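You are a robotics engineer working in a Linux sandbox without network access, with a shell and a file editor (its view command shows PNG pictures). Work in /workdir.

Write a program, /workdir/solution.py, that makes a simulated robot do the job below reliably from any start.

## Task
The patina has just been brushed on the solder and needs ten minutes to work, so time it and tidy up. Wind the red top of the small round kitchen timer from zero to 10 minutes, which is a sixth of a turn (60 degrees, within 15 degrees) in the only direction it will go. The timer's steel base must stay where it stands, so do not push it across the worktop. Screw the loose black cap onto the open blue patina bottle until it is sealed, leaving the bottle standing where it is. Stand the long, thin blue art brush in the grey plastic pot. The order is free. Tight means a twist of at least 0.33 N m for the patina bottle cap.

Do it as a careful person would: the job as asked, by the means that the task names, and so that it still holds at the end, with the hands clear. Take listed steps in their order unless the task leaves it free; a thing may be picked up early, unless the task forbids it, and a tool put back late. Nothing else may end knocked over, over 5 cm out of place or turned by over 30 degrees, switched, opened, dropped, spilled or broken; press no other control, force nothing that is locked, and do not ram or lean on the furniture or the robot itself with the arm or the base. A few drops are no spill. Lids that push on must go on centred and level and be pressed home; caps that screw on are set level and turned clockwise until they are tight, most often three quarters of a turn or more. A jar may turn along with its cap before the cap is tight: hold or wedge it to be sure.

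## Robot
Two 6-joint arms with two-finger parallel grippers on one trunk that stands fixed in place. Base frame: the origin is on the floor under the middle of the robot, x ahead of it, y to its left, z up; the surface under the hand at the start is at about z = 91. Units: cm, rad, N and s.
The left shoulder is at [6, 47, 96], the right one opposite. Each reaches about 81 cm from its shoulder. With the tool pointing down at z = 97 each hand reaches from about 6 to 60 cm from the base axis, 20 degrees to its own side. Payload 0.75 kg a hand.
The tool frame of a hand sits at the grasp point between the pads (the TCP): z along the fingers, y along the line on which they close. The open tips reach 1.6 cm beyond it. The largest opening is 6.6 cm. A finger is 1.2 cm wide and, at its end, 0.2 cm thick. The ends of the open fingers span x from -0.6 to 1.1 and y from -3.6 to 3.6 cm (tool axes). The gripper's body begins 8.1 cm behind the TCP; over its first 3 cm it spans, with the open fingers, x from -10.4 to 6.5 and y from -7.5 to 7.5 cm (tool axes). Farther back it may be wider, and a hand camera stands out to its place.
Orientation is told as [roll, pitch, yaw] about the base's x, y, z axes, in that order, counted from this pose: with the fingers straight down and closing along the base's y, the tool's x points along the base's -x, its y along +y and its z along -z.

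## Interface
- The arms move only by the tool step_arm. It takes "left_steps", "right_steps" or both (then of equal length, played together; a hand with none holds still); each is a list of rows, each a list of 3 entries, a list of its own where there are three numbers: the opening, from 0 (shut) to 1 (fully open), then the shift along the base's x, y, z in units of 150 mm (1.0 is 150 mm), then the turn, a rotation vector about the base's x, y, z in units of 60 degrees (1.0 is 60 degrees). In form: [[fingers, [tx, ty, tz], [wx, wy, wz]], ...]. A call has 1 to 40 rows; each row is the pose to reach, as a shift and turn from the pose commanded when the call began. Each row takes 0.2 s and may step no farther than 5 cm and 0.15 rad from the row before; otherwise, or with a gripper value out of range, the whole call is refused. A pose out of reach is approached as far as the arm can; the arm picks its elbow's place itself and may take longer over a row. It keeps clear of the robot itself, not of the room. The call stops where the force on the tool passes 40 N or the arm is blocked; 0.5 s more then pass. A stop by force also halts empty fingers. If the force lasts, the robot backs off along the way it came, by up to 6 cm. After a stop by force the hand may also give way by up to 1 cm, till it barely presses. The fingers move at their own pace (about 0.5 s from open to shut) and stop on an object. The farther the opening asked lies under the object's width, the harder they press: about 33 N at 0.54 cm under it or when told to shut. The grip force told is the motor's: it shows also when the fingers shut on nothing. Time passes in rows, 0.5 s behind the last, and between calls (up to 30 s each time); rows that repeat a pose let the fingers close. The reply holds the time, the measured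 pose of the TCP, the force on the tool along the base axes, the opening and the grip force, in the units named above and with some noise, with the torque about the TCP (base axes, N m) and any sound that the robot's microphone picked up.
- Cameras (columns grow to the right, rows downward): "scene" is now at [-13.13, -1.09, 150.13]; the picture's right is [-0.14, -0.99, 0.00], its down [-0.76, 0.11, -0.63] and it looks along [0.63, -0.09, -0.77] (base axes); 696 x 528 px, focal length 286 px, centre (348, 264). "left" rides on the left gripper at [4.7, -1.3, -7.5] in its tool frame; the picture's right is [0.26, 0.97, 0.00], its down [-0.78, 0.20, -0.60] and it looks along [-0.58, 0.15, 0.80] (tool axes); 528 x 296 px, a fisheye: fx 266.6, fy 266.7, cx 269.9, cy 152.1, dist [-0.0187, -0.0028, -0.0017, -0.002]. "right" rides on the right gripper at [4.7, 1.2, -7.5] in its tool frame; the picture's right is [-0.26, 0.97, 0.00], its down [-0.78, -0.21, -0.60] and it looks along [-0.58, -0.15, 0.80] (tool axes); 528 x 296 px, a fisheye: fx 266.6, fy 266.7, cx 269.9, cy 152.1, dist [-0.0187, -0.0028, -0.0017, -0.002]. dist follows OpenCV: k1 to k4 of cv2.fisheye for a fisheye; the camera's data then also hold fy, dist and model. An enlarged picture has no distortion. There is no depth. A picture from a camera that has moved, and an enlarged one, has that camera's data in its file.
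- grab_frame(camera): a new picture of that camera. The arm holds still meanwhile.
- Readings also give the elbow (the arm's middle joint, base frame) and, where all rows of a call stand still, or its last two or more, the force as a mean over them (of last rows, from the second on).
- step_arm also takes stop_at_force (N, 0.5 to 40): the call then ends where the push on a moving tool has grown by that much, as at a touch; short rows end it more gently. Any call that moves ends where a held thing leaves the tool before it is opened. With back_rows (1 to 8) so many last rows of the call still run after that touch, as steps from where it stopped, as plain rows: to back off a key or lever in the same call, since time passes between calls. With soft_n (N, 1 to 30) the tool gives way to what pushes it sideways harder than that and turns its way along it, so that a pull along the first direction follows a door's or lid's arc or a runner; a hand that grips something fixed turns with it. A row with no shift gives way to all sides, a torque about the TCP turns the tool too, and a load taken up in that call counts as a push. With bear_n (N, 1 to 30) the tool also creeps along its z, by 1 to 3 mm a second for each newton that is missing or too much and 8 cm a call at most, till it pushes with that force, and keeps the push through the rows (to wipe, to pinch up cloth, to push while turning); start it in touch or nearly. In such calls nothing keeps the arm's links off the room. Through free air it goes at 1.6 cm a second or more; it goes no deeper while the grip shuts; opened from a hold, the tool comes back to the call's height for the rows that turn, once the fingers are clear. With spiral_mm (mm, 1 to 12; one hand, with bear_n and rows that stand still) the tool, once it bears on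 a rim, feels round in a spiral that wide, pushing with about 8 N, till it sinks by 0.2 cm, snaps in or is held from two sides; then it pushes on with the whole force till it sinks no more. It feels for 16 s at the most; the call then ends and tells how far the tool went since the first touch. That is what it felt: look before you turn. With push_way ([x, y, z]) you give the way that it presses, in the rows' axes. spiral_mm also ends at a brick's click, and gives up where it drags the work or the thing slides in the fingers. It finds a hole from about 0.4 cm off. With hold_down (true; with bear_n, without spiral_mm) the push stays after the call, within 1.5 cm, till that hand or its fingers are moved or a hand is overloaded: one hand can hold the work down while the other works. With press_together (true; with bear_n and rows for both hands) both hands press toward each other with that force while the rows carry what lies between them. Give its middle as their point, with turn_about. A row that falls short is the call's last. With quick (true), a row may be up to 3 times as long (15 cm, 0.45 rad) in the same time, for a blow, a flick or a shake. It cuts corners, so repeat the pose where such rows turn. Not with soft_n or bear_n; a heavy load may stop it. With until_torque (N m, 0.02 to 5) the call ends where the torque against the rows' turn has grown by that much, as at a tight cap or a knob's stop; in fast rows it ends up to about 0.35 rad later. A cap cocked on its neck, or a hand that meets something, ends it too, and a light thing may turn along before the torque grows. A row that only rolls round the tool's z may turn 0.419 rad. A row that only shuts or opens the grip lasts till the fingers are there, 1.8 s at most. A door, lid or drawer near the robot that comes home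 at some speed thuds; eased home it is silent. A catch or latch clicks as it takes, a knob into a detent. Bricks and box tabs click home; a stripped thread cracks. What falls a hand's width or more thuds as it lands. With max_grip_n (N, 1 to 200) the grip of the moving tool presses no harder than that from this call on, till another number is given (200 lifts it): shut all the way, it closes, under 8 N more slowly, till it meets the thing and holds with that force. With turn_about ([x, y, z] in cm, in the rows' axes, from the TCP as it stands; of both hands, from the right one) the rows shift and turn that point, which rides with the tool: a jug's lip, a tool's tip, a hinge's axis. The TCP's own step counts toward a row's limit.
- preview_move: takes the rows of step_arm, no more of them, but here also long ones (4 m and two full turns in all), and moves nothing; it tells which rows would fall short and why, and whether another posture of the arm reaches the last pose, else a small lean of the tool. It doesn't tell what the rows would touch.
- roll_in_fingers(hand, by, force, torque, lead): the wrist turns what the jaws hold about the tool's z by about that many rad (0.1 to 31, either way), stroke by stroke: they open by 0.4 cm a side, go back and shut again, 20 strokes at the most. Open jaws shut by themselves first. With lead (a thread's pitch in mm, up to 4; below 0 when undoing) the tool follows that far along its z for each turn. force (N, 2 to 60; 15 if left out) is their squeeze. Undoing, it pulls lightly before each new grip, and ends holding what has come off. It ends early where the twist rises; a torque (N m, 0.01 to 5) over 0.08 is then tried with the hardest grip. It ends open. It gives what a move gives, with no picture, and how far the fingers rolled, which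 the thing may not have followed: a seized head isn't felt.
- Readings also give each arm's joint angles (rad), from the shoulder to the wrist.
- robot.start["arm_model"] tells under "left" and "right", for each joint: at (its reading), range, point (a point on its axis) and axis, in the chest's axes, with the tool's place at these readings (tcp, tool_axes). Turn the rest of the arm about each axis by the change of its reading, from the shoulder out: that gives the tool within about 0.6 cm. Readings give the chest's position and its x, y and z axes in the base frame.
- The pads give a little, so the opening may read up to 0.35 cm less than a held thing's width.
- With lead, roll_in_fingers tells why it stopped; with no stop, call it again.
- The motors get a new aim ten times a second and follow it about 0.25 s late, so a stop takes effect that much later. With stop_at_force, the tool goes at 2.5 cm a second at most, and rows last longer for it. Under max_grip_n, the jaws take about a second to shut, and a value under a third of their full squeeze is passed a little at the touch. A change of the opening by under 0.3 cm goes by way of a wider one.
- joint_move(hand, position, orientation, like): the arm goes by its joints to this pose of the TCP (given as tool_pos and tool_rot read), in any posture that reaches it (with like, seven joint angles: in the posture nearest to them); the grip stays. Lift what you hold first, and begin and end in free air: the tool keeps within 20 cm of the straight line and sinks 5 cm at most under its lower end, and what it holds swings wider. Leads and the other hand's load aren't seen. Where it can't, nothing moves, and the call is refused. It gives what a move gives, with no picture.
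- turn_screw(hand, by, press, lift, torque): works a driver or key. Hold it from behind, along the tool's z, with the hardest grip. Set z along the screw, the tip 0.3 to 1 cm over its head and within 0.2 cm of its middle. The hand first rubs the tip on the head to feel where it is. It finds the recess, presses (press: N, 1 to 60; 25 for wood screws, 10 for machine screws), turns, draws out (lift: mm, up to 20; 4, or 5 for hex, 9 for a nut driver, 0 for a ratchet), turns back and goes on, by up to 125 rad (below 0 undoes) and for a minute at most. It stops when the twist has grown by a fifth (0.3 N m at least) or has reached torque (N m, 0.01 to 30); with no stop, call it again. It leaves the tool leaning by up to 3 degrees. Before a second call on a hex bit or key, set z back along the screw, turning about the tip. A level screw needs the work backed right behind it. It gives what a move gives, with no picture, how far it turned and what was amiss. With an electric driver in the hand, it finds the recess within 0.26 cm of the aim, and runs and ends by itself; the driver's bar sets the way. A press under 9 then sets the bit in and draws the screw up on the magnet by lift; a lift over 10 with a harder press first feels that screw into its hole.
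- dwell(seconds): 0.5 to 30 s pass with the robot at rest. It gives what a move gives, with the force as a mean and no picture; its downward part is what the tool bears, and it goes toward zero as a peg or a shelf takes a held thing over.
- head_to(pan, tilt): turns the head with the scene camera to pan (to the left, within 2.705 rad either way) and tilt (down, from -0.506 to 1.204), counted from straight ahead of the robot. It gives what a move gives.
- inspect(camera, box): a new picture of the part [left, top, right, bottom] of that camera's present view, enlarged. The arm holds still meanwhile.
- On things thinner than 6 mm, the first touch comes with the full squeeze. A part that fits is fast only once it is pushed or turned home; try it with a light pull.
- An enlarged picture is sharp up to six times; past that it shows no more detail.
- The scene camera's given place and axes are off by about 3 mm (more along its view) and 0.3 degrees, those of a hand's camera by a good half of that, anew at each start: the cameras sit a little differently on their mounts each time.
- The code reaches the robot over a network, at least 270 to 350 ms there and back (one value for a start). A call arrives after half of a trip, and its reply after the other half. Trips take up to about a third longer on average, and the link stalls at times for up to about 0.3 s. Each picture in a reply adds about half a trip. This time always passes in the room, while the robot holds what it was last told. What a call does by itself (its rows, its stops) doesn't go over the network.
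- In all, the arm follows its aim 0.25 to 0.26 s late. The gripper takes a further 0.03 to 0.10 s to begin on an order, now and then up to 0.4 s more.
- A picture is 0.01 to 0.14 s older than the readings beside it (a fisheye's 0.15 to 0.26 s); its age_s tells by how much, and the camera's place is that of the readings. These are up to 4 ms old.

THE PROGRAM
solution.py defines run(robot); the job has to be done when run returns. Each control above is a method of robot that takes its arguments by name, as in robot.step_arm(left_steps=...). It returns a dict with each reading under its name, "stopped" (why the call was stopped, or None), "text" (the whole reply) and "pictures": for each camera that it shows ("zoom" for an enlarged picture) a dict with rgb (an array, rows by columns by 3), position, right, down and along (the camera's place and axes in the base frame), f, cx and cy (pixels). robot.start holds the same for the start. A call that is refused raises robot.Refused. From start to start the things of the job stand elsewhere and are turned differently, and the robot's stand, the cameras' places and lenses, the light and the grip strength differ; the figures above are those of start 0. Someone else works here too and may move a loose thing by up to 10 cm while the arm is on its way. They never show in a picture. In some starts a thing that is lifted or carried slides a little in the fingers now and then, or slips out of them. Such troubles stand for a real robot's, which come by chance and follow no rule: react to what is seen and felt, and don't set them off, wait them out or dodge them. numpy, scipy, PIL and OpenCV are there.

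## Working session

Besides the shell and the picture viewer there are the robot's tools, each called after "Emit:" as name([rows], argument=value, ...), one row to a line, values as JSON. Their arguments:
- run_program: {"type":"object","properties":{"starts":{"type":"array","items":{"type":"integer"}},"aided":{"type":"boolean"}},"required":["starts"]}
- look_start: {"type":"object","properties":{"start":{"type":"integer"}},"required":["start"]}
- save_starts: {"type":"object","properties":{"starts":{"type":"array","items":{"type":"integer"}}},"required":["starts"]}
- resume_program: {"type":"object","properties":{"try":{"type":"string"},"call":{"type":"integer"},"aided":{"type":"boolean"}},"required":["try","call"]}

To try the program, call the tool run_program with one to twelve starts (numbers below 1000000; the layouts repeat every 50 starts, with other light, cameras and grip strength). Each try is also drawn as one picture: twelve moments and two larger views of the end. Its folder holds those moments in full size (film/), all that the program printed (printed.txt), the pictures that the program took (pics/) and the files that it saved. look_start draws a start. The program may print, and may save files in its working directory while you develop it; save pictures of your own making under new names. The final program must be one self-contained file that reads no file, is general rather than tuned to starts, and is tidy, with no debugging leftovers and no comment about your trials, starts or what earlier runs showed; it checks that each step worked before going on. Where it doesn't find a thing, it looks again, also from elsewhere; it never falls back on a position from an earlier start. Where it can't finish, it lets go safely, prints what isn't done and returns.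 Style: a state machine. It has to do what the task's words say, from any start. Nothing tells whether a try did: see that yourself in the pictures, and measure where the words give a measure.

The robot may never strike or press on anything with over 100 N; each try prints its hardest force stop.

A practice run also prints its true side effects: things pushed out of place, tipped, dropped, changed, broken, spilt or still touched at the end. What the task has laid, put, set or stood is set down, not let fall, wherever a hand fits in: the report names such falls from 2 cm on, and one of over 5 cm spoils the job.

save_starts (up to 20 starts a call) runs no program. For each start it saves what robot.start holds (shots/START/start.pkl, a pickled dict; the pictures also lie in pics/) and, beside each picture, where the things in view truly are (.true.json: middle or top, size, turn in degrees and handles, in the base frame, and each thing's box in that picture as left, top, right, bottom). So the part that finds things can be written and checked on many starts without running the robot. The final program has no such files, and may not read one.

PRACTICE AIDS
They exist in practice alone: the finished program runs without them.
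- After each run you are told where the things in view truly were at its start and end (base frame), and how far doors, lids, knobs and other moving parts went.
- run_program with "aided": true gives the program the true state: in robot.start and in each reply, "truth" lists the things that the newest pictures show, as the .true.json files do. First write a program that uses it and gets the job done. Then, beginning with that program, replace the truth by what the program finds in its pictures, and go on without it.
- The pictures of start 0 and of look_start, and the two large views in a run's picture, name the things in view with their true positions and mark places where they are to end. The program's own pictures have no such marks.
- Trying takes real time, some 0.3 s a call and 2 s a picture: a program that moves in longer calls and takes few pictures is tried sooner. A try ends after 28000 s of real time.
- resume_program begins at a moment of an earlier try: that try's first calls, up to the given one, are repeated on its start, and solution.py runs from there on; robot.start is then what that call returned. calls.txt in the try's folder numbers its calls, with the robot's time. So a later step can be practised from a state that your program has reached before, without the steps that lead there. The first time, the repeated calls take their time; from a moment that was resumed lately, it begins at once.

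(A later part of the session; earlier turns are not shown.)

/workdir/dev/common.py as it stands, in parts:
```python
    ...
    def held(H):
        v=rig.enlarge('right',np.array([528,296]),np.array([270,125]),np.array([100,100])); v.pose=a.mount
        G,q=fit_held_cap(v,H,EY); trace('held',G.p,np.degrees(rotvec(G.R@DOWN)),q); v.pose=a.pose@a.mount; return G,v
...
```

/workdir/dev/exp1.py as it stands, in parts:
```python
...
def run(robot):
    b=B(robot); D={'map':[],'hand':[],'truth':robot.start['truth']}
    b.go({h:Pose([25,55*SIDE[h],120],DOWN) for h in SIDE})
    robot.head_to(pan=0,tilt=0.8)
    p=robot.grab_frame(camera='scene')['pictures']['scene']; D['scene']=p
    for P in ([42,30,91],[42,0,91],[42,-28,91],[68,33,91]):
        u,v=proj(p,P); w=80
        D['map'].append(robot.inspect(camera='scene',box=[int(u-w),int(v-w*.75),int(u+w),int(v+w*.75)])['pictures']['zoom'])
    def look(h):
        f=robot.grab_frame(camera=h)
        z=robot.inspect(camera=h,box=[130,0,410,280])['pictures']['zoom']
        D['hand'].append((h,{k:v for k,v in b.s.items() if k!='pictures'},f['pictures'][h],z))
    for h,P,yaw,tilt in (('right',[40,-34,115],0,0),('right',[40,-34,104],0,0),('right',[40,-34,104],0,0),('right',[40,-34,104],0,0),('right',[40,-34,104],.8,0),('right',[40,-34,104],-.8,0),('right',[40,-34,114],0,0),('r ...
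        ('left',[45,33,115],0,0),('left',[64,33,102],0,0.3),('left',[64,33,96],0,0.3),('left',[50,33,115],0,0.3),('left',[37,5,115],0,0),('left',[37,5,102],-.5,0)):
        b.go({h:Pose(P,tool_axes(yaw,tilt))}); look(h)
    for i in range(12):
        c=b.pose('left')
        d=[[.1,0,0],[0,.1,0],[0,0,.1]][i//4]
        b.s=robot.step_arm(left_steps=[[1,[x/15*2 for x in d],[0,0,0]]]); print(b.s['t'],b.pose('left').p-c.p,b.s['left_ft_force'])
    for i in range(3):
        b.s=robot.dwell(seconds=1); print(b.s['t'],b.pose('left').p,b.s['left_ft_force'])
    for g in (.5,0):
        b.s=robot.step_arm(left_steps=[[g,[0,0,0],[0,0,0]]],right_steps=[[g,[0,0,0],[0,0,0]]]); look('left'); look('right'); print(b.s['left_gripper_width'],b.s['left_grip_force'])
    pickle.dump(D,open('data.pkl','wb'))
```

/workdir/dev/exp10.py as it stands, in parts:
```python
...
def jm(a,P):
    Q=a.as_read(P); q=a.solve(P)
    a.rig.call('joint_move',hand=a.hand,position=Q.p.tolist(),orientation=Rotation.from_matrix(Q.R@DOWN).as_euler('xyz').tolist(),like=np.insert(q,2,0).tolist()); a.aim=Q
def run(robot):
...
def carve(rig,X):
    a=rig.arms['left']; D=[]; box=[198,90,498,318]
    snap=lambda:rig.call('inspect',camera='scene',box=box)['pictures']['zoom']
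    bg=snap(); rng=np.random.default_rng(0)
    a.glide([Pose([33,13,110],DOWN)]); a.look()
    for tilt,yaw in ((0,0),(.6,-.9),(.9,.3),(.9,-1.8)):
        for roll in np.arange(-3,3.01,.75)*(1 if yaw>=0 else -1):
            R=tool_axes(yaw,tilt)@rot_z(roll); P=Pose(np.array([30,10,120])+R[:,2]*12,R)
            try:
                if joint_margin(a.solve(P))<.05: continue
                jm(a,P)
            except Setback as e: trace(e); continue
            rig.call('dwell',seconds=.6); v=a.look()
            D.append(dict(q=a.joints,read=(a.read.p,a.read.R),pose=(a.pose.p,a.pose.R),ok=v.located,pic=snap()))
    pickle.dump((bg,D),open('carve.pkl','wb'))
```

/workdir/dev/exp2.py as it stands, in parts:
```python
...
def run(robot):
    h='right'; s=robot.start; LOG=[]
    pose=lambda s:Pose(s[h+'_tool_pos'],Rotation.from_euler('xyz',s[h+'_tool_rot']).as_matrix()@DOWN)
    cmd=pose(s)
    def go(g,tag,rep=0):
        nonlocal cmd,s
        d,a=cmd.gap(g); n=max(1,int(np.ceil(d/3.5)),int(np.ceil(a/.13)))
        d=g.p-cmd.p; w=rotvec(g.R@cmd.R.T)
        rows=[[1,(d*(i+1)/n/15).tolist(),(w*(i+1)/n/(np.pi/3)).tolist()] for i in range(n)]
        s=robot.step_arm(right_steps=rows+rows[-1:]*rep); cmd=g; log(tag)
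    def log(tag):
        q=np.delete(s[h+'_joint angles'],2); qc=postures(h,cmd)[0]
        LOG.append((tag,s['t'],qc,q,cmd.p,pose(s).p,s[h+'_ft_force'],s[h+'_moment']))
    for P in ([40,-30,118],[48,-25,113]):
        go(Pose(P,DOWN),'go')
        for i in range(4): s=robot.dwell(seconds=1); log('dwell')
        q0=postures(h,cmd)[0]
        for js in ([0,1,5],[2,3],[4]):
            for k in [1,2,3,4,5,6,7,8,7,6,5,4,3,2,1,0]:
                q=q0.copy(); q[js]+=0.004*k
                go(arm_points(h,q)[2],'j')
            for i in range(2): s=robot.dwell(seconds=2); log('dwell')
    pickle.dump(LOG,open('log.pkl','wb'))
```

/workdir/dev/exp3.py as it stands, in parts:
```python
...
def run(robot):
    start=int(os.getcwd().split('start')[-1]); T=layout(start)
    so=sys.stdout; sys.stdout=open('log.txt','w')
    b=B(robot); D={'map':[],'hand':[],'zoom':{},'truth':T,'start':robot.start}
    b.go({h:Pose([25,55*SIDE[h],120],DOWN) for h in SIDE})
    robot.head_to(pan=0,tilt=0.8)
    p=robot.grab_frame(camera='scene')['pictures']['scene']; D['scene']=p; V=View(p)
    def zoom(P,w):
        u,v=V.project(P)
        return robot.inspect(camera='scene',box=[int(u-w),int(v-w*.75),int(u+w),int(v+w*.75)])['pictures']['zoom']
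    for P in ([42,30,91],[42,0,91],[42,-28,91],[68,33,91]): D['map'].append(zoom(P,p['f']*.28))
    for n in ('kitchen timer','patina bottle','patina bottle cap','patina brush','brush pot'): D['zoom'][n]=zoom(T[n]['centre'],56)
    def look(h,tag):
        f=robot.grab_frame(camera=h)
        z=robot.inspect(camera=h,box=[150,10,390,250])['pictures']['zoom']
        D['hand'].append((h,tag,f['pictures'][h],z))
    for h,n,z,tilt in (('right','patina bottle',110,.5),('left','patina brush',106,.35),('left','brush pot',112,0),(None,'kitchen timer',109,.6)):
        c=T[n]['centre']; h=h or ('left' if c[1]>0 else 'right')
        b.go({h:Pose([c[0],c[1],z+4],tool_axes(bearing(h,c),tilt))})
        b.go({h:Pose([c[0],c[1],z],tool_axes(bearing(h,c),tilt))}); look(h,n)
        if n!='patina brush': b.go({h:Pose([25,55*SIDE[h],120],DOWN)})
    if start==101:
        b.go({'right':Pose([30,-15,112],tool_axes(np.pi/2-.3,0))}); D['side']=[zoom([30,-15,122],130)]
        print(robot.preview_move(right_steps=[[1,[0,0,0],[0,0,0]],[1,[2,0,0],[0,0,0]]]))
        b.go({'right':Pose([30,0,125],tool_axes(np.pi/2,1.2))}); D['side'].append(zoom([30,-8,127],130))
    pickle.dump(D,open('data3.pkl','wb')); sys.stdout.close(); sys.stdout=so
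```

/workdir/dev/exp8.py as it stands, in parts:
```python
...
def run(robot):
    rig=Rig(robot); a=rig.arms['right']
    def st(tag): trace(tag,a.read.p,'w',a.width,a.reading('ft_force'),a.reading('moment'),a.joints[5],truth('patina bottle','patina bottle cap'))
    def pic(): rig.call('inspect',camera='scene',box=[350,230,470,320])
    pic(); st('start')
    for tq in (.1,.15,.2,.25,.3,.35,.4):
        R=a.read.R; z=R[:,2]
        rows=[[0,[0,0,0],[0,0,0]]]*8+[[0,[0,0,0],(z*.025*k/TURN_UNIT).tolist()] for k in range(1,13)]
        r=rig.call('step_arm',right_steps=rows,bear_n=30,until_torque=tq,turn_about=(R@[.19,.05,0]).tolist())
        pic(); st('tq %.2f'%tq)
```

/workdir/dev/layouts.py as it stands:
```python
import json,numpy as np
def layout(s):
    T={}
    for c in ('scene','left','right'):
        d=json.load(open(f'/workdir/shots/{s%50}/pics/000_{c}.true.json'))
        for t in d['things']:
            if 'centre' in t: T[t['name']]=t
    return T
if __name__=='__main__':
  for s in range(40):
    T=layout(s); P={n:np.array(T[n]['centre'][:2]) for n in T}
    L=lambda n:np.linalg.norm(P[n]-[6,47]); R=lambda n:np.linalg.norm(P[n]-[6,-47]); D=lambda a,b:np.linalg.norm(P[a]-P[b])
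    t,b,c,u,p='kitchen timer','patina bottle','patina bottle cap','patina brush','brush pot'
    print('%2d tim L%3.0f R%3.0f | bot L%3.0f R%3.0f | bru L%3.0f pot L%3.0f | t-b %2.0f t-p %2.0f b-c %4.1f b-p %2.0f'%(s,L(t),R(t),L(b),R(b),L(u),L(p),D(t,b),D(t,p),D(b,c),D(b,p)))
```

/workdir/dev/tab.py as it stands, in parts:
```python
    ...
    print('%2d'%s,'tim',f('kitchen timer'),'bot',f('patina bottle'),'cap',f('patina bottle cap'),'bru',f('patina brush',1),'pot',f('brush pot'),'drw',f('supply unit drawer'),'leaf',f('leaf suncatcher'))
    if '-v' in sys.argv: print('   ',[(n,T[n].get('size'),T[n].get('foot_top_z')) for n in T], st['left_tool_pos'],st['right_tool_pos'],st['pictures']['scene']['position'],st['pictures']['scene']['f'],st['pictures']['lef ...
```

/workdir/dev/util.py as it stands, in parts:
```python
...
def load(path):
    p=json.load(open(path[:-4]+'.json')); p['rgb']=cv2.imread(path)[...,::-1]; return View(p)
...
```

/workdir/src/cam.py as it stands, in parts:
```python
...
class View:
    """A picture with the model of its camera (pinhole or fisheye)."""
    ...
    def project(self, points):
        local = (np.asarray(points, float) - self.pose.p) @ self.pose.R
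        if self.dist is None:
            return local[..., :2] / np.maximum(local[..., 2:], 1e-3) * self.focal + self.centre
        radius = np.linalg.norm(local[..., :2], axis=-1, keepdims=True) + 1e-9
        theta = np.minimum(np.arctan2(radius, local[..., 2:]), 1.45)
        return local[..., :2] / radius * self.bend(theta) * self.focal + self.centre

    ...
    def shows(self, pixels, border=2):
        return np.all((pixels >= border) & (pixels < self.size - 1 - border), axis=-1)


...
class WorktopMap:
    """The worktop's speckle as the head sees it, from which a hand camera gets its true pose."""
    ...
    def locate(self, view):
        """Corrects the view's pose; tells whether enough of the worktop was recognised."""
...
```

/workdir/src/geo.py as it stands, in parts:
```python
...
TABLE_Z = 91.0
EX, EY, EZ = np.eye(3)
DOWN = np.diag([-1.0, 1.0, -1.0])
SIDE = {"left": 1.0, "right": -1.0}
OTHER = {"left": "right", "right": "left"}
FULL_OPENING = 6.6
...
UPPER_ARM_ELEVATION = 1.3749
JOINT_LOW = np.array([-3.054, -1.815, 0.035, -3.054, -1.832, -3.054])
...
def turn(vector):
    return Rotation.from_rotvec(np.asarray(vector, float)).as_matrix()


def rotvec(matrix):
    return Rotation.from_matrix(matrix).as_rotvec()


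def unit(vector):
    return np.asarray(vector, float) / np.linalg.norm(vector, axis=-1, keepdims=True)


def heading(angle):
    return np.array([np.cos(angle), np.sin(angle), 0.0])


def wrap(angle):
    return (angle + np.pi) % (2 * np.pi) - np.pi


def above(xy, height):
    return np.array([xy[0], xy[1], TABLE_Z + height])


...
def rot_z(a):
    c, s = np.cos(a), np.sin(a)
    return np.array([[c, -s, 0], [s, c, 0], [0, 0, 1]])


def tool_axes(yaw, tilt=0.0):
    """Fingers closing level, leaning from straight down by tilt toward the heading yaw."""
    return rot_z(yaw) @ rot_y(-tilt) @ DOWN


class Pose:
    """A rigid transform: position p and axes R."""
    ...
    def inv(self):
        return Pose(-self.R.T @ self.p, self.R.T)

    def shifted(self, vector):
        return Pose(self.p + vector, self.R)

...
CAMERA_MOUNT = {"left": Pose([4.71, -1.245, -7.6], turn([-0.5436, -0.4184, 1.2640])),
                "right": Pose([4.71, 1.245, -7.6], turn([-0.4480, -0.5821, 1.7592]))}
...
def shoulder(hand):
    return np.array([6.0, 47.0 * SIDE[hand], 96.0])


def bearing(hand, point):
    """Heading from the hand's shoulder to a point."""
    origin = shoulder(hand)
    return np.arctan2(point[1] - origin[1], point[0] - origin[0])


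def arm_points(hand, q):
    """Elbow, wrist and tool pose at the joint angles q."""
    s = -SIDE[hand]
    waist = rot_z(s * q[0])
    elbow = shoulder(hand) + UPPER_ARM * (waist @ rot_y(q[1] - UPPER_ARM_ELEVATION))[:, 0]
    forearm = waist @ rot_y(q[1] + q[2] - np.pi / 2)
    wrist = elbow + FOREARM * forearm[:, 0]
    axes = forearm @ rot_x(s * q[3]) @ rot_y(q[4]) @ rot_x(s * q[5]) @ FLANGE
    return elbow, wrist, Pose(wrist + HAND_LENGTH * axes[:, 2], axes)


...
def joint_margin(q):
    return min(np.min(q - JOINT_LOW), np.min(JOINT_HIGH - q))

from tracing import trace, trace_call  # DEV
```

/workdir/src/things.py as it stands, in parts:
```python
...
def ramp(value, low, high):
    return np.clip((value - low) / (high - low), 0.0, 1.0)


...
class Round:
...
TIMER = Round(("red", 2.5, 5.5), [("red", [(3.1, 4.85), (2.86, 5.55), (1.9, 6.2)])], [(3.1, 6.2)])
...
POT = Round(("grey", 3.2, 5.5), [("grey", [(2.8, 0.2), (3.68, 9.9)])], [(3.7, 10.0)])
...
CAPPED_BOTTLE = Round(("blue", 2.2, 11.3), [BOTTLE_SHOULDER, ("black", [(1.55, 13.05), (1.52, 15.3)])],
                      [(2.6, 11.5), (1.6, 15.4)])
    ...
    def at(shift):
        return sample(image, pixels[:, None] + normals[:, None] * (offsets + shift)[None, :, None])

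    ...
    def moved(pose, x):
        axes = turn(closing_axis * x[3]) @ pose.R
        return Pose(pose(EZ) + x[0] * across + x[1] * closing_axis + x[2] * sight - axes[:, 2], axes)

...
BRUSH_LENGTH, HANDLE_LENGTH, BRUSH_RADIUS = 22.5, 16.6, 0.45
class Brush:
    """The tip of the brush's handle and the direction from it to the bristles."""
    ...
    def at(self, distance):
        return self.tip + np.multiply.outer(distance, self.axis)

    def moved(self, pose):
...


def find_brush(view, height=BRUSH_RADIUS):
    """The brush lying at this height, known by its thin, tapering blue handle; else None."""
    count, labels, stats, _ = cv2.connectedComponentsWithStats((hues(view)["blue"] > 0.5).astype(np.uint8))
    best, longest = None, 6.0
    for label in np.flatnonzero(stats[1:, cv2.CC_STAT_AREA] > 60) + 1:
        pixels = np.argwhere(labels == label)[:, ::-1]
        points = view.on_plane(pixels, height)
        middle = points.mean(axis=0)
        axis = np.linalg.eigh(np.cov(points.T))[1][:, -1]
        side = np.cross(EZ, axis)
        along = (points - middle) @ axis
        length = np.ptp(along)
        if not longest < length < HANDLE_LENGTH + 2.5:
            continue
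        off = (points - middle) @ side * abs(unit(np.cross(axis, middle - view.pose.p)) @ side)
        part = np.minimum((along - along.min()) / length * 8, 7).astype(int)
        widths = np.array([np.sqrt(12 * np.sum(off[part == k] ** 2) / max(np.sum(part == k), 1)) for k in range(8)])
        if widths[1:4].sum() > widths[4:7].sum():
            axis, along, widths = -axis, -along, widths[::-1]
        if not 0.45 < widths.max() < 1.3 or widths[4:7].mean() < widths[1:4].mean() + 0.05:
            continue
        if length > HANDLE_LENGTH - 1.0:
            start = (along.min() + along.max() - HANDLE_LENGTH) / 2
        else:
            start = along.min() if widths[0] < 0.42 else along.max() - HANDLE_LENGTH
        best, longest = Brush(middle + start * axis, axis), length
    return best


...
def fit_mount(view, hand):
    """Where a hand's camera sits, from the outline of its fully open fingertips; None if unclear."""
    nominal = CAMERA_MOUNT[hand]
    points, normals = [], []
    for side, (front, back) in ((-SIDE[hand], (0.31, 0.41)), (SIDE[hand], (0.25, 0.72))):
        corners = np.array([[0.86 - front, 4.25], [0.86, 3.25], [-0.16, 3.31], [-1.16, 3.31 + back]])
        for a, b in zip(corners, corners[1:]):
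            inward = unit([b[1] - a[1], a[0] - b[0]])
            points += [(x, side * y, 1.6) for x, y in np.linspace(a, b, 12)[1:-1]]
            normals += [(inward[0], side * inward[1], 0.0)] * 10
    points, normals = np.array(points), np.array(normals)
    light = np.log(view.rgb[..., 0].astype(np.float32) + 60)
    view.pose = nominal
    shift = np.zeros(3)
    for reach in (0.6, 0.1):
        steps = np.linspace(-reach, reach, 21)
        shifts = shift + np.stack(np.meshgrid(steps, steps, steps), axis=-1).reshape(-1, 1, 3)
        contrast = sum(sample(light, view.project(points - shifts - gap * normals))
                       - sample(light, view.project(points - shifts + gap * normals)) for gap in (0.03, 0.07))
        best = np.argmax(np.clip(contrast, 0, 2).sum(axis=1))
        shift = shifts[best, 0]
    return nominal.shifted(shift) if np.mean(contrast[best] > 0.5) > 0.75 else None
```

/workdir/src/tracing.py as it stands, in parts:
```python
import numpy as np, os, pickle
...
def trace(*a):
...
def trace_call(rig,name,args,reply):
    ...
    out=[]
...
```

```bash
cd /workdir && python3 - <<'EOF'
s=open('src/things.py').read()
s=s.replace("[[0.86 - front, 4.25], [0.86, 3.25], [-0.16, 3.31], [-1.16, 3.31 + back]]","[[0.83 - front, 4.29], [0.83, 3.29], [-0.19, 3.35], [-1.19, 3.35 + back]]")
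s=s.replace('''    return nominal.shifted(shift) if''','''    sight = unit(1.6 * EZ - nominal.p)
    shift = shift - 0.6 * (shift @ sight) * sight
    return nominal.shifted(shift) if''')
s=s.replace('''    """The brush lying at this height, known by its thin, tapering blue handle; else None."""
    count, labels, stats, _ =''','''    """The brush lying at this height, known by its tapering blue handle, and how much of that shows."""
    _, labels, stats, _ =''')
s=s.replace('''        if not 0.45 < widths.max() < 1.3 or widths[4:7].mean() < widths[1:4].mean() + 0.05:
            continue
''','')
s=s.replace('''        best, longest = Brush(middle + start * axis, axis), length
    return best
''','''        from_tip = along.min() - start + (np.arange(8) + 0.5) / 8 * length
        excess = widths - np.interp(from_tip, [0, 13.5, HANDLE_LENGTH], [0.3, 0.9, 0.8])
        if abs(excess.mean()) < 0.22 and excess.std() < 0.06:
            best, longest = Brush(middle + start * axis, axis), length
    return best, longest if best else 0.0
''')
open('src/things.py','w').write(s)
EOF
cat > src/arm.py <<'EOF'
from things import *  # DEV

# ---------------------------------------------------------------- moving the arms

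SHIFT_UNIT, TURN_UNIT = 15.0, np.pi / 3
JOINT_STIFFNESS = np.array([220.0, 250.0, 220.0, 80.0, 80.0, 20.0])
OFFSET_SPREAD = np.array([0.02, 0.02, 0.025, 0.04, 0.04, 0.04, 0.8, 0.6, 0.6])
STRAIGHT_ELBOW = np.pi / 2 - UPPER_ARM_ELEVATION
FLAT_CLUTTER = 0.6
FINGER_BALLS = [(0.3, 0.2, 0.9, 0.7), (0.15, 0.5, -1.0, 1.2), (0.0, 0.9, -3.3, 2.1), (0.0, 1.3, -5.5, 2.6)]
BODY_BALLS = [(0, y, -8.8, 3.1) for y in (-5.2, -1.8, 1.8, 5.2)] + [
    (-0.7, 0, -12, 3.6), (0, 0, -16, 3.6), (-5, 0, -12.5, 2.2), (-8.8, 0, -12, 3.2)]


class Setback(Exception):
    """A step did not work out."""


class Rig:
    """The robot, its latest readings, what the head sees, and what stands in the arms' way."""

    def __init__(self, robot):
        self.robot = robot
        self.readings = robot.start
        self.worktop = WorktopMap()
        self.overview = None
        self.obstacles = {}
        self.arms = {hand: Arm(self, hand) for hand in SIDE}

    def call(self, name, **arguments):
        try:
            reply = getattr(self.robot, name)(**arguments)
        except self.robot.Refused as refusal:
            raise Setback(f"{name} was refused: {refusal}") from refusal
        if "left_tool_pos" in reply:
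            self.readings = reply
        trace_call(self, name, arguments, reply)  # DEV
        return reply

    def picture(self, camera):
        return View(self.call("grab_frame", camera=camera)["pictures"][camera])

    def enlarge(self, camera, view, point, half):
        """An enlarged picture, 2 * half of the view's pixels in size, centred on a point."""
        middle = np.clip(view.project(point), half, view.size - half)
        box = [int(round(v)) for v in (*(middle - half), *(middle + half))]
        return View(self.call("inspect", camera=camera, box=box)["pictures"]["zoom"])

    def close_up(self, point, half_width=56.0):
        view = self.overview
        return self.enlarge("scene", view, point, half_width * view.size / view.size[0])


class Arm:
    """One arm. Goals are true poses; the errors of its joint readings are learnt from its camera."""

    def __init__(self, rig, hand):
        self.rig, self.hand = rig, hand
        self.fitted_mount = fit_mount(View(rig.robot.start["pictures"][hand]), hand)
        self.aim = self.read
        self.opening = FULL_OPENING
        self.offsets = np.zeros(9)
        self.sightings = []
        self.friction = np.zeros((2, 6))
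        self.load = np.zeros((0, 4))
        self.way_out = None

    def reading(self, name):
        return np.array(self.rig.readings[f"{self.hand}_{name}"], float)

    @property
    def mount(self):
        return self.fitted_mount or CAMERA_MOUNT[self.hand]

    @property
    def read(self):
        axes = Rotation.from_euler("xyz", self.reading("tool_rot")).as_matrix() @ DOWN
        return Pose(self.reading("tool_pos"), axes)

    @property
    def joints(self):
        return np.delete(self.reading("joint angles"), 2)

    @property
    def width(self):
        return float(self.reading("gripper_width"))

    @property
    def pose(self):
        return self.pose_at(self.joints).shifted(self.read.p - arm_points(self.hand, self.joints)[2].p)

    def pose_at(self, q):
        return arm_points(self.hand, q + self.offsets[:6])[2].shifted(self.offsets[6:])

    def postures(self, pose):
        return [wrap(q - self.offsets[:6]) for q in postures(self.hand, pose.shifted(-self.offsets[6:]))]

    # ------------------------------------------------------------ seeing

    def look(self):
        """Takes a picture and, if it shows enough worktop, learns where the hand truly is."""
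        view = self.rig.picture(self.hand)
        if self.fitted_mount is None and self.width > FULL_OPENING - 0.06:
            self.fitted_mount = fit_mount(view, self.hand)
        before = self.pose  # DEV
        view.pose = self.pose @ self.mount
        if self.rig.worktop.locate(view):
            rounding = self.read.p - arm_points(self.hand, self.joints)[2].p
            self.learn(self.joints, (view.pose @ self.mount.inv()).shifted(-rounding))
        trace("   look", self.hand, self.pose.p - before.p, np.degrees(rotvec(self.pose.R @ before.R.T)), getattr(self.rig.worktop, "info", 0))  # DEV
        return view

    def learn(self, q, true):
        self.sightings = [s for s in self.sightings if np.abs(s[0] - q).max() > 0.1][-9:] + [(q, true)]
        weights = [1.0] * (len(self.sightings) - 1) + [6.0]

        def misfit(offsets):
            self.offsets = offsets
            errors = [offsets / OFFSET_SPREAD]
            for weight, (angles, seen) in zip(weights, self.sightings):
                pose = self.pose_at(angles)
                errors += [weight * (pose.p - seen.p) / 0.15, weight * rotvec(pose.R @ seen.R.T) / 0.007]
            return np.concatenate(errors)

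        self.offsets = least_squares(misfit, self.offsets, x_scale=OFFSET_SPREAD, method="lm").x

    def zoom(self, view, point, half=85):
        """An enlarged picture round a point of the view that the hand has just taken."""
        zoom = self.rig.enlarge(self.hand, view, point, half)
        zoom.pose = view.pose @ (self.read @ CAMERA_MOUNT[self.hand]).inv() @ zoom.pose
        zoom.pose.p = view.pose.p
        return zoom

    # ------------------------------------------------------------ keeping clear

    def balls(self, q, width):
        """Balls (x, y, z, radius) round the fingers, and round the rest of the arm."""
        elbow, wrist, tool = arm_points(self.hand, q + self.offsets[:6])
        hand = np.array([(x, side * (width / 2 + y), z, r) for x, y, z, r in FINGER_BALLS for side in (-1, 1)]
                        + [(5.0, CAMERA_MOUNT[self.hand].p[1], -8.4, 1.6)] + BODY_BALLS)
        links = np.vstack([np.linspace(wrist, elbow, 7), np.linspace(elbow, shoulder(self.hand), 7)[1:4]])
        balls = np.column_stack([np.vstack([tool(hand[:, :3]), links]) + self.offsets[6:],
                                 np.append(hand[:, 3], [4.2] * len(links))])
        return balls[:2 * len(FINGER_BALLS)], balls[2 * len(FINGER_BALLS):]

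    def clearance(self, q, width=None, touching=None, load=None):
        """The least gap to the worktop, the things on it and the other arm. Fingers may touch one thing."""
        fingers, body = self.balls(q, max(self.opening, self.width) if width is None else width)
        if load is not None:
            body = np.vstack([body, np.column_stack([self.pose_at(q)(load[:, :3]), load[:, 3]])])
        whole = np.vstack([fingers, body])
        other = self.rig.arms[OTHER[self.hand]]
        block, forearm = body[len(BODY_BALLS):][:1], body[len(BODY_BALLS) + 2:][:4]
        gaps = [np.min(body[:, 2] - body[:, 3]) - TABLE_Z - FLAT_CLUTTER, 3 * ball_gap(block, forearm),
                ball_gap(whole, np.vstack(other.balls(other.joints, other.width)))]
        for name, (xy, bulk) in self.rig.obstacles.items():
            gaps += [post_gap(body if name == touching else whole, xy, *size) for size in bulk]
        return min(gaps)

    def raised(self, q, height):
        """The posture with the shoulder drawn back until the fingers are this high."""
        offset = self.pose_at(q).p - shoulder(self.hand)
        distance = np.linalg.norm(offset)
        rise = np.arcsin(min((TABLE_Z + height - shoulder(self.hand)[2]) / distance, 0.85))
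        lift = max(rise - np.arcsin(offset[2] / distance), 0.0)
        return np.array([q[0], max(q[1] - lift, JOINT_LOW[1] + 0.1), *q[2:]])

    # ------------------------------------------------------------ moving

    def send(self, aims, **options):
        """Plays commanded poses as rows; gives the reason if the robot stopped short."""
        aims = subdivide([self.aim] + list(aims), 4.5, 0.14)
        for first in range(0, len(aims), 21):
            rows = [[float(self.opening / FULL_OPENING), ((aim.p - self.aim.p) / SHIFT_UNIT).tolist(),
                     (rotvec(aim.R @ self.aim.R.T) / TURN_UNIT).tolist()] for aim in aims[first:first + 21]]
            self.aim = aims[first:first + 21][-1]
            stopped = self.rig.call("step_arm", **{f"{self.hand}_steps": rows}, **options)["stopped"]
            if stopped:
                self.aim = self.read
                return stopped
        return None

    def command(self, q, sense=0.0, press=0.0):
        """The pose to command so that joints turning in this sense stop at q, bearing down by press N."""
        elbow, wrist, tool = arm_points(self.hand, q)
        outward = heading(-SIDE[self.hand] * q[0])
        r_elbow, r_wrist, r_tool = [(p - shoulder(self.hand)) @ outward for p in (elbow, wrist, tool.p)]
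        backward = [3, 6 + 0.45 * r_wrist + 0.3 * r_tool, 6 + 0.3 * (r_tool - r_elbow), 3, 4, 2]
        trail = np.array([backward, [-2, 2, 0, -2, -3, -3]]) / 1000 + self.friction
        share = (1 + sense) / 2
        q_aim = q - (1 - share) * trail[0] - share * trail[1]
        if press:
            lever = np.array([arm_points(self.hand, q + step)[2].p[2] - tool.p[2] for step in np.eye(6) * 0.01])
            q_aim = q_aim - press * lever / JOINT_STIFFNESS
        return arm_points(self.hand, q_aim)[2]

    def follow(self, path, hold=1, press=0.0, **options):
        """Goes through joint angles, leading each joint by what its friction holds it back."""
        aims, last, sense = [], self.joints, np.zeros(6)
        for q in path:
            moving = np.abs(q - last) > 0.0012
            sense = np.where(moving, np.sign(q - last), sense)
            last = np.where(moving, q, last)
            aims.append(self.command(q, sense, press))
        stopped = self.send(aims + aims[-1:] * hold + [self.command(path[-1], 0.0, press)], **options)
        trace_follow(self, path, sense, press, hold, stopped)  # DEV
        if stopped and "torque grew" not in stopped:
            raise Setback(stopped)
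        return sense

    def glide(self, goals, pace=1.0, swing=0.1, hold=3, free=True, **options):
        """Goes in straight lines through true poses, pace cm and swing rad a row; free of contact or not."""
        path = [self.joints]
        for pose in subdivide([self.pose] + list(goals), pace, swing):
            q = min(self.postures(pose), key=lambda q: np.abs(q - path[-1]).sum(), default=None)
            if q is None or np.abs(q - path[-1]).max() > 0.8:
                raise Setback(f"the {self.hand} hand cannot reach {np.round(pose.p, 1)}")
            path.append(q)
        sense = self.follow(path[1:], hold, **options)
        if free:
            miss = np.clip(self.joints - path[-1], -0.008, 0.008)
            self.friction += 0.35 * miss * np.array([sense < 0, sense > 0])

    def settle(self, goal, tolerance=0.12, tries=4):
        for _ in range(tries):
            distance, angle = self.pose.gap(goal)
            if distance < tolerance and angle < 0.015:
                break
            self.glide([goal])

    def grip(self, width, force=200):
        self.opening = width
        self.send([self.aim] * 2, max_grip_n=force)

    def swing_to(self, q):
        """Goes straight through the joint angles to q, in hops that keep off the straight wrist."""
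        start = self.joints
        hops = np.linspace(start, q, int(np.abs(q - start)[:5].max() / 1.2) + 2)[1:-1]
        for hop in [hop for hop in hops if abs(hop[4]) > 0.15] + [q]:
            aim = self.command(hop)
            self.rig.call("joint_move", hand=self.hand, position=aim.p.tolist(), like=np.insert(hop, 2, 0).tolist(),
                          orientation=Rotation.from_matrix(aim.R @ DOWN).as_euler("xyz").tolist())
            self.aim = aim
            if self.rig.readings["stopped"]:
                self.aim = self.read
                raise Setback(self.rig.readings["stopped"])

    def ease_to(self, q):
        change = np.abs(q - self.joints).max()
        if change > 0.03:
            self.follow(np.linspace(self.joints, q, int(change / 0.05) + 2)[1:])

    def fly_over(self, q):
        """Rises and swings to a posture high above q, by a way that is clear."""
        routes = []
        for height in (21, 28, 36):
            start, end = self.raised(self.joints, height), self.raised(q, height)
            gap = min(self.clearance(step, load=self.load) for step in np.linspace(start, end, 30))
            routes.append((min(gap, 3.5), -height, start, end))
        gap, _, start, end = max(routes, key=lambda route: route[:2])
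        if gap < 0.5:
            raise Setback(f"the {self.hand} arm has no clear way")
        self.ease_to(start)
        self.swing_to(end)

    def withdraw(self):
        """Backs out of the thing at hand."""
        way_out, self.way_out = self.way_out, None
        if way_out is not None:
            self.glide([Pose(self.pose(way_out), self.pose.R)], pace=1.5, hold=1, free=False)

    def park(self):
        """Goes out of the head's sight of the worktop."""
        self.withdraw()
        q = postures(self.hand, Pose([25, 55 * SIDE[self.hand], 120], DOWN))[0]
        if np.abs(q - self.joints).max() > 0.1:
            self.fly_over(q)


def subdivide(poses, pace, swing):
    """The poses after the first, with more between them so that no step is too long."""
    steps = []
    for a, b in zip(poses, poses[1:]):
        distance, angle = a.gap(b)
        count = max(1, int(np.ceil(max(distance / pace, angle / swing))))
        steps += [a.toward(b, (i + 1) / count) for i in range(count)]
    return steps


def ball_gap(some, others):
    distances = np.linalg.norm(some[:, None, :3] - others[None, :, :3], axis=-1)
    return np.min(distances - some[:, None, 3] - others[None, :, 3])


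def post_gap(balls, xy, radius, height):
    """The least gap between balls and an upright cylinder on the worktop."""
    outside = np.maximum(np.linalg.norm(balls[:, :2] - xy, axis=1) - radius, 0)
    return np.min(np.hypot(outside, np.maximum(balls[:, 2] - TABLE_Z - height, 0)) - balls[:, 3])
EOF
cat > src/plan.py <<'EOF'
from arm import *  # DEV

# ---------------------------------------------------------------- choosing how to take hold

TILTS = (0.0, 0.15, 0.3, 0.42, 0.54, 0.66)
HOVER = np.array([0.0, 0.0, -4.5])
POT_FLOOR, POT_RIM = 0.4, 10.0


class Plan:
    """Poses that an arm is to take in turn, with what else was chosen for them."""

    def __init__(self, cost, poses, **choices):
        self.cost, self.poses, self.joints = cost, poses, None
        self.__dict__.update(choices)


def strain(arm, q, width, touching):
    """How awkward a posture is: stretched, near a limit or close to things. Infinite if it won't do."""
    bend, margin = q[2] + arm.offsets[2] - STRAIGHT_ELBOW, joint_margin(q)
    if bend < 0.4 or margin < 0.06 or abs(q[4]) < 0.18:
        return np.inf
    gap = arm.clearance(q, width, touching)
    if gap < 0.6:
        return np.inf
    return (2 * ramp(bend, 0.7, 0.4) ** 2 + ramp(margin, 0.3, 0.06) + ramp(abs(q[4]), 0.35, 0.18)
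            + 2 * ramp(gap, 2.5, 0.6) ** 2)


def best_plan(arm, plans, width, touching=None):
    """The plan that is least awkward for the arm, with the joint angles that begin it; None if none will do."""
    best = None
    for plan in sorted(plans, key=lambda plan: plan.cost):
        if best and plan.cost >= best.cost:
            break
        options = list(takewhile(len, map(arm.postures, plan.poses)))
        if len(options) < len(plan.poses):
            continue
        costs = [np.inf, np.inf]
        for wrist, path in enumerate(np.swapaxes(options, 0, 1)):
            if np.all(np.abs(np.diff(path, axis=0)) < 0.9) and min(map(joint_margin, path)) > 0.06:
                costs[wrist] = max(strain(arm, q, width, touching) for q in path) + 0.05 * abs(path[0, 3])
        plan.cost, plan.joints = plan.cost + min(costs), options[0][np.argmin(costs)]
        if plan.cost < (best.cost if best else np.inf):
            best = plan
    return best


def hovering(pose):
    return Pose(pose(HOVER), pose.R)


def pinch(point, axes, below):
    """The pose that has a point between the pads, with the fingertips reaching this far below it."""
    corner = 0.55 * abs(axes[2, 0])
    return Pose(point - axes @ (0.3, 0.0, 1.6 + (below - corner) / axes[2, 2]), axes)


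def plan_look(arm, xy, tilts=TILTS):
    """A pose from which the hand's camera sees the worktop round xy."""
    plans = []
    for tilt, yaw, height in product(tilts, (0.0, -0.4, 0.4), (21.0, 17.0)):
        axes = tool_axes(bearing(arm.hand, xy) + yaw, tilt)
        pose = Pose(above(xy, 0) - axes @ (-2.5, 0.0, height / np.cos(tilt)), axes)
        plans.append(Plan(2 * tilt + abs(yaw) + (21 - height) / 8, [pose]))
    return best_plan(arm, plans, FULL_OPENING)


def plan_turning(arm, grasp, touching, width, stroke, tilts=TILTS):
    """How to turn a thing about its upright axis, if possible by stroke rad at a time.

    grasp(yaw, tilt) is the pose that holds it. The plan has the tilt, the first and the last
    yaw of a clockwise stroke, and the entry yaw at which the hand comes and goes.
    """
    best = None
    for tilt in tilts:
        ahead = bearing(arm.hand, grasp(0.0, 0.0).p)
        yaws = ahead + np.linspace(2.8, -2.8, 57)
        strains = np.array([strain(arm, options[0], width, touching) if options else np.inf
                            for options in (arm.postures(grasp(yaw, tilt)) for yaw in yaws)])
        plans = []
        for entry in np.flatnonzero(np.isfinite(strains)):
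            blocked = np.flatnonzero(np.append(strains, np.inf) > max(1.5, strains[entry] + 0.5))
            first, last = max(blocked[blocked < entry], default=-1) + 1, blocked[blocked > entry][0] - 1
            lack = max(stroke - (yaws[first] - yaws[last]), 0.0)
            pose = grasp(yaws[entry], tilt)
            plans.append(Plan(4 * tilt + 6 * lack + 0.3 * abs(yaws[entry] - ahead), [hovering(pose), pose],
                              tilt=tilt, first=yaws[first], entry=yaws[entry], last=yaws[last]))
        plan = best_plan(arm, [plan for plan in plans if plan.first - plan.last > 0.35], width, touching)
        if plan and (not best or plan.cost < best.cost):
            best = plan
    return best


def plan_hold(arm, xy):
    """How to take the bottle that stands at xy from the side, leaving room over its cap."""
    plans = []
    for tilt, yaw, height, depth in product((1.3, 1.4, 1.5, 1.58), np.linspace(-0.75, 0.75, 11), (8.0, 9.6), (0.0, 0.7)):
        axes = tool_axes(bearing(arm.hand, xy) + yaw, tilt)
        pose = Pose(above(xy, height) - depth * axes[:, 2], axes)
        cost = 3 * abs(tilt - 1.5) + 0.5 * abs(yaw) + 0.5 * depth + 0.1 * (height - 8.0)
        plans.append(Plan(cost, [hovering(pose), pose]))
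    return best_plan(arm, plans, FULL_OPENING, "bottle")


def brush_grasps(brush, distances):
    """Ways to pinch the lying brush at these distances from its tip."""
    along = np.arctan2(brush.axis[1], brush.axis[0])
    for distance, tilt, flip, sideways in product(distances, np.linspace(-0.8, 0.8, 17), (0, np.pi), (0, -0.25, 0.25)):
        axes = turn(sideways * brush.axis) @ tool_axes(along + flip, tilt)
        pose = pinch(brush.at(distance), axes, 0.33 - abs(sideways))
        yield Plan(2 * abs(tilt) + 8 * abs(sideways) + 0.2 * abs(distance - distances[0]),
                   [hovering(pose), pose], distance=distance, held=brush.moved(pose.inv()))


def plan_standing(arm, held, pot):
    """How to lower the held brush, handle first, to the floor of the pot."""
    plans = []
    upright = turn(np.arccos(held.axis[2]) * unit(np.cross(held.axis, EZ)))
    leans = [(0.0, 0.0)] + list(product((0.17, 0.33), np.arange(6) * np.pi / 3))
    for spin, (lean, toward) in product(np.arange(20) * np.pi / 10, leans):
        axes = rot_z(spin) @ upright
        outward = heading(np.arctan2(axes[1, 2], axes[0, 2]) + toward)
        axes = turn(lean * np.cross(EZ, outward)) @ axes
        tips = np.linspace(above(pot, POT_RIM + 2.5), above(pot, POT_FLOOR + 0.3) - 4.5 * lean * outward, 4)
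        plans.append(Plan(1.5 * (0.33 - lean) + 0.2 * (1 - np.cos(toward)),
                          [Pose(tip - axes @ held.tip, axes) for tip in tips], tips=tips))
    return best_plan(arm, plans, FULL_OPENING)
EOF
sed -i 's/from tracing import trace, trace_call  # DEV/from tracing import trace, trace_call, trace_follow, truth  # DEV/; 1i from itertools import product, takewhile\n' src/geo.py
cat >> src/tracing.py <<'EOF'
def trace_follow(arm,path,sense,press,hold,stopped):
    if 'runs' not in os.getcwd(): return
    trace('   glide',arm.hand,np.round((arm.joints-path[-1])*1000).astype(int),sense.astype(int),arm.pose.p-arm.pose_at(path[-1]).p,'F',arm.reading('ft_force'))
    with open('follow.pkl','ab') as f:
        pickle.dump(dict(hand=arm.hand,path=np.array(path),sense=sense,press=press,hold=hold,stopped=stopped,q=arm.joints,aim=(arm.aim.p,arm.aim.R),F=arm.reading('ft_force'),M=arm.reading('moment'),fr=arm.friction.copy(),w=arm.width,op=arm.opening),f)
EOF
cat > dev/fake.py <<'EOF'
from util import *
from plan import *
from layouts import layout
class Fake:
    start=pickle.load(open('/workdir/shots/0/start.pkl','rb'))
def fake_rig(s,rig=Rig(Fake())):
    T=layout(s); rig.readings=dict(Fake.start)
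    for h in SIDE: rig.readings[h+'_joint angles']=np.insert(postures(h,Pose([25,55*SIDE[h],120],DOWN))[0],2,0)
    X={k:np.array(T[n]['centre'][:2]) for k,n in {'timer':'kitchen timer','bottle':'patina bottle','cap':'patina bottle cap','pot':'brush pot'}.items()}
    rig.obstacles={k:(X[k],S.bulk) for k,S in (('timer',TIMER),('bottle',CAPPED_BOTTLE),('pot',POT))}
    t=T['patina brush']; u=heading(np.radians(t['yaw'])); X['brush']=Brush(above(t['centre'],.45)-11.25*u,u)
    return rig,X
EOF
cat > dev/t.py <<'EOF'
from fake import *
def f(p): return 'c%.1f t%.2f s%.1f'%(p.cost,p.tilt,p.first-p.last) if p else '---------------'
for s in range(40):
    rig,X=fake_rig(s); L,R=rig.arms['left'],rig.arms['right']; t0=time.time()
    o=[f(plan_turning(a,lambda y,t:pinch(above(X['timer'],4.5),tool_axes(y,t),.6),'timer',6.6,1.2)) for a in (L,R)]
    h=plan_hold(L,X['bottle']); keep=rig.readings['left_joint angles']
    if h: rig.readings['left_joint angles']=np.insert(h.joints,2,0); rig.readings['left_joint angles']=np.insert(min(L.postures(h.poses[1]),key=lambda q:abs(q-h.joints).sum()),2,0)
    o.append('H c%.1f t%.2f q4 %4.1f q5 %4.1f'%(h.cost,np.arccos(-h.poses[0].R[2,2]),*h.joints[3:5]) if h else 'H '+'-'*26)
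    o.append(f(plan_turning(R,lambda y,t:pinch(above(X['bottle'],14.6),tool_axes(y,t),.55),'bottle',5,1.0)))
    rig.readings['left_joint angles']=keep; t1=time.time()
    g=best_plan(L,list(brush_grasps(X['brush'],(13.5,14.5,12.7))),3); p=g and plan_standing(L,g.held,X['pot'])
    o.append('B c%.1f t%5.2f d%.1f'%(g.cost,np.arcsin(g.held.axis[2]),g.distance) if g else 'B -'); o.append('c%.1f'%p.cost if p else '-')
    print('%2d'%s,' | '.join(o),'%.1f %.1f'%(t1-t0,time.time()-t1))
EOF
python3 dev/t.py
```

```text
 0 c0.3 t0.00 s5.6 | c1.7 t0.42 s1.8 | H -------------------------- | c1.2 t0.30 s3.1 | B c1.1 t 0.50 d13.5 | c1.5 0.3 0.2
 1 c1.2 t0.30 s2.0 | c1.7 t0.42 s1.6 | H c0.2 t1.50 q4  0.0 q5 -0.6 | c0.0 t0.00 s5.6 | B c0.0 t 0.00 d13.5 | c0.0 0.2 0.0
 2 c1.2 t0.30 s2.4 | --------------- | H c0.3 t1.50 q4  0.8 q5 -0.7 | c1.3 t0.30 s2.0 | B c0.6 t 0.30 d13.5 | c0.3 0.1 0.1
 3 c3.8 t0.66 s1.0 | c1.6 t0.30 s1.2 | H c0.9 t1.58 q4 -0.5 q5 -0.5 | c0.0 t0.00 s5.6 | B c1.0 t 0.50 d13.5 | c1.5 0.3 0.2
 4 c0.0 t0.00 s5.6 | c2.2 t0.54 s1.4 | H -------------------------- | c0.2 t0.00 s5.4 | B c0.2 t-0.10 d13.5 | c0.0 0.3 0.1
 5 c0.0 t0.00 s5.6 | c1.2 t0.30 s2.4 | H c0.2 t1.50 q4  0.0 q5 -0.5 | c2.2 t0.54 s1.0 | B c0.6 t 0.30 d13.5 | c0.3 0.2 0.1
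 6 c0.0 t0.00 s5.6 | --------------- | H c0.3 t1.50 q4  0.4 q5 -0.6 | c0.1 t0.00 s5.4 | B c0.6 t 0.30 d13.5 | c0.3 0.2 0.1
 7 c0.6 t0.15 s4.2 | c2.2 t0.54 s1.2 | H c0.2 t1.50 q4 -0.0 q5 -0.5 | c0.0 t0.00 s5.6 | B c0.6 t 0.30 d13.5 | c0.3 0.3 0.1
 8 c4.2 t0.42 s0.8 | c1.7 t0.42 s1.2 | H c0.2 t1.50 q4  0.0 q5 -0.7 | c0.1 t0.00 s5.4 | B c0.6 t 0.30 d13.5 | c0.2 0.2 0.1
 9 c0.0 t0.00 s3.2 | c1.7 t0.42 s1.8 | H c0.5 t1.50 q4  1.2 q5 -1.0 | c0.7 t0.15 s4.6 | B c0.6 t-0.30 d13.5 | c0.0 0.3 0.1
10 c2.6 t0.66 s1.2 | c1.2 t0.30 s1.8 | H c0.2 t1.50 q4 -0.0 q5 -0.6 | c0.0 t0.00 s5.4 | B c0.6 t 0.30 d13.5 | c0.3 0.2 0.1
11 c0.6 t0.15 s4.0 | c2.6 t0.66 s1.4 | H c0.3 t1.50 q4 -0.5 q5 -0.5 | c0.6 t0.15 s4.8 | B c1.0 t 0.50 d13.5 | c1.5 0.3 0.2
12 c2.2 t0.54 s1.4 | c0.0 t0.00 s5.6 | H -------------------------- | c0.0 t0.00 s5.6 | B c0.8 t 0.40 d13.5 | c0.7 0.2 0.2
13 c0.0 t0.00 s5.6 | c0.6 t0.15 s4.8 | H c1.1 t1.40 q4  1.5 q5 -1.1 | c4.7 t0.66 s0.7 | B c0.6 t 0.30 d13.5 | c0.2 0.4 0.1
14 c1.7 t0.42 s1.4 | c0.0 t0.00 s5.6 | H c0.4 t1.50 q4  1.0 q5 -0.5 | c0.1 t0.00 s5.6 | B c1.1 t 0.50 d13.5 | c1.4 0.3 0.2
15 c0.0 t0.00 s5.6 | c1.7 t0.42 s1.2 | H c0.3 t1.50 q4 -0.4 q5 -0.6 | c2.2 t0.54 s1.3 | B c0.6 t 0.30 d13.5 | c0.2 0.2 0.1
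16 c1.2 t0.30 s2.4 | c2.2 t0.54 s1.2 | H c0.2 t1.50 q4  0.0 q5 -0.6 | c0.0 t0.00 s5.6 | B c0.6 t 0.30 d13.5 | c0.3 0.2 0.1
17 c0.8 t0.15 s2.8 | c0.0 t0.00 s5.6 | H c0.7 t1.40 q4  1.2 q5 -0.5 | c0.2 t0.00 s2.2 | B c0.4 t-0.20 d13.5 | c0.0 0.4 0.0
18 c1.7 t0.42 s1.2 | c0.7 t0.15 s3.0 | H c0.4 t1.50 q4  1.2 q5 -0.7 | c0.1 t0.00 s5.4 | B c0.6 t 0.30 d13.5 | c0.2 0.3 0.1
19 c1.2 t0.30 s2.6 | c1.2 t0.30 s2.5 | H c0.4 t1.50 q4 -0.9 q5 -0.6 | c0.0 t0.00 s5.6 | B c0.6 t 0.30 d13.5 | c0.3 0.2 0.1
20 c2.6 t0.66 s1.2 | c1.2 t0.30 s1.8 | H -------------------------- | c0.0 t0.00 s5.6 | B c0.8 t 0.40 d13.5 | c0.6 0.2 0.2
21 --------------- | c1.2 t0.30 s1.8 | H c0.2 t1.50 q4 -0.0 q5 -0.5 | c0.0 t0.00 s5.6 | B c0.8 t 0.40 d13.5 | c0.6 0.2 0.2
22 c1.4 t0.30 s1.8 | --------------- | H c0.8 t1.40 q4  0.0 q5 -0.5 | c1.2 t0.30 s1.5 | B c0.6 t 0.30 d13.5 | c0.3 0.3 0.1
23 c1.4 t0.30 s1.4 | --------------- | H c0.2 t1.50 q4  0.0 q5 -0.5 | c0.6 t0.15 s4.6 | B c0.0 t 0.00 d13.5 | c0.1 0.2 0.0
24 c1.2 t0.30 s2.2 | --------------- | H c0.3 t1.50 q4  0.4 q5 -0.7 | c1.2 t0.30 s2.3 | B c0.6 t 0.30 d13.5 | c0.3 0.1 0.1
25 c0.8 t0.15 s2.8 | c2.2 t0.54 s1.2 | H c0.3 t1.50 q4  0.4 q5 -0.6 | c1.2 t0.15 s3.1 | B c0.6 t 0.30 d13.5 | c0.3 0.2 0.1
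26 --------------- | c0.0 t0.00 s5.6 | H -------------------------- | c0.0 t0.00 s5.6 | B c0.8 t 0.40 d13.5 | c0.6 0.2 0.2
27 c0.4 t0.00 s5.6 | --------------- | H c0.2 t1.50 q4  0.0 q5 -0.5 | c0.0 t0.00 s5.6 | B c0.6 t 0.30 d13.5 | c0.3 0.2 0.1
28 c1.3 t0.30 s1.4 | c1.7 t0.15 s1.9 | H c0.3 t1.50 q4  0.4 q5 -0.6 | c0.1 t0.00 s5.4 | B c0.6 t 0.30 d13.5 | c0.3 0.2 0.1
29 c0.0 t0.00 s5.6 | c1.2 t0.30 s1.8 | H c0.4 t1.50 q4 -0.8 q5 -0.7 | c1.3 t0.30 s1.8 | B c0.6 t 0.30 d13.5 | c0.3 0.2 0.1
30 c0.0 t0.00 s5.6 | c5.1 t0.66 s0.8 | H -------------------------- | c0.0 t0.00 s5.4 | B c0.6 t 0.30 d13.5 | c0.3 0.2 0.1
31 c0.6 t0.15 s3.8 | c0.0 t0.00 s5.6 | H c0.7 t1.40 q4  1.1 q5 -0.5 | c0.2 t0.00 s2.2 | B c0.6 t 0.30 d13.5 | c0.3 0.4 0.1
32 c1.2 t0.15 s2.4 | c2.6 t0.66 s1.4 | H c0.3 t1.50 q4  0.5 q5 -0.5 | c0.1 t0.00 s5.6 | B c1.0 t 0.50 d13.5 | c1.4 0.2 0.2
33 c0.6 t0.15 s4.0 | c0.2 t0.00 s5.6 | H c0.6 t1.50 q4 -1.2 q5 -0.7 | c0.6 t0.15 s4.6 | B c0.6 t 0.30 d13.5 | c0.3 0.4 0.1
34 --------------- | c2.2 t0.54 s1.6 | H -------------------------- | c0.0 t0.00 s5.6 | B c1.4 t 0.70 d13.5 | - 0.2 0.1
35 c2.2 t0.54 s1.2 | c0.6 t0.15 s5.0 | H -------------------------- | c0.1 t0.00 s5.4 | B c0.6 t 0.30 d13.5 | c0.3 0.3 0.1
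36 c1.5 t0.30 s1.2 | c0.0 t0.00 s4.8 | H c0.9 t1.40 q4  1.2 q5 -0.5 | c0.2 t0.00 s2.2 | B c0.8 t 0.40 d13.5 | c0.6 0.4 0.2
37 c0.0 t0.00 s5.6 | c3.8 t0.66 s1.0 | H c0.2 t1.50 q4  0.0 q5 -0.7 | c0.5 t0.00 s5.4 | B c0.6 t 0.30 d13.5 | c0.3 0.3 0.1
38 c0.9 t0.15 s2.6 | c1.7 t0.42 s1.4 | H c0.2 t1.50 q4  0.0 q5 -0.5 | c0.0 t0.00 s5.6 | B c0.6 t 0.30 d13.5 | c0.2 0.2 0.1
39 c0.0 t0.00 s5.6 | c2.2 t0.54 s1.4 | H c0.2 t1.50 q4  0.0 q5 -0.6 | c0.2 t0.00 s5.4 | B c0.6 t 0.30 d13.5 | c0.3 0.3 0.1
```

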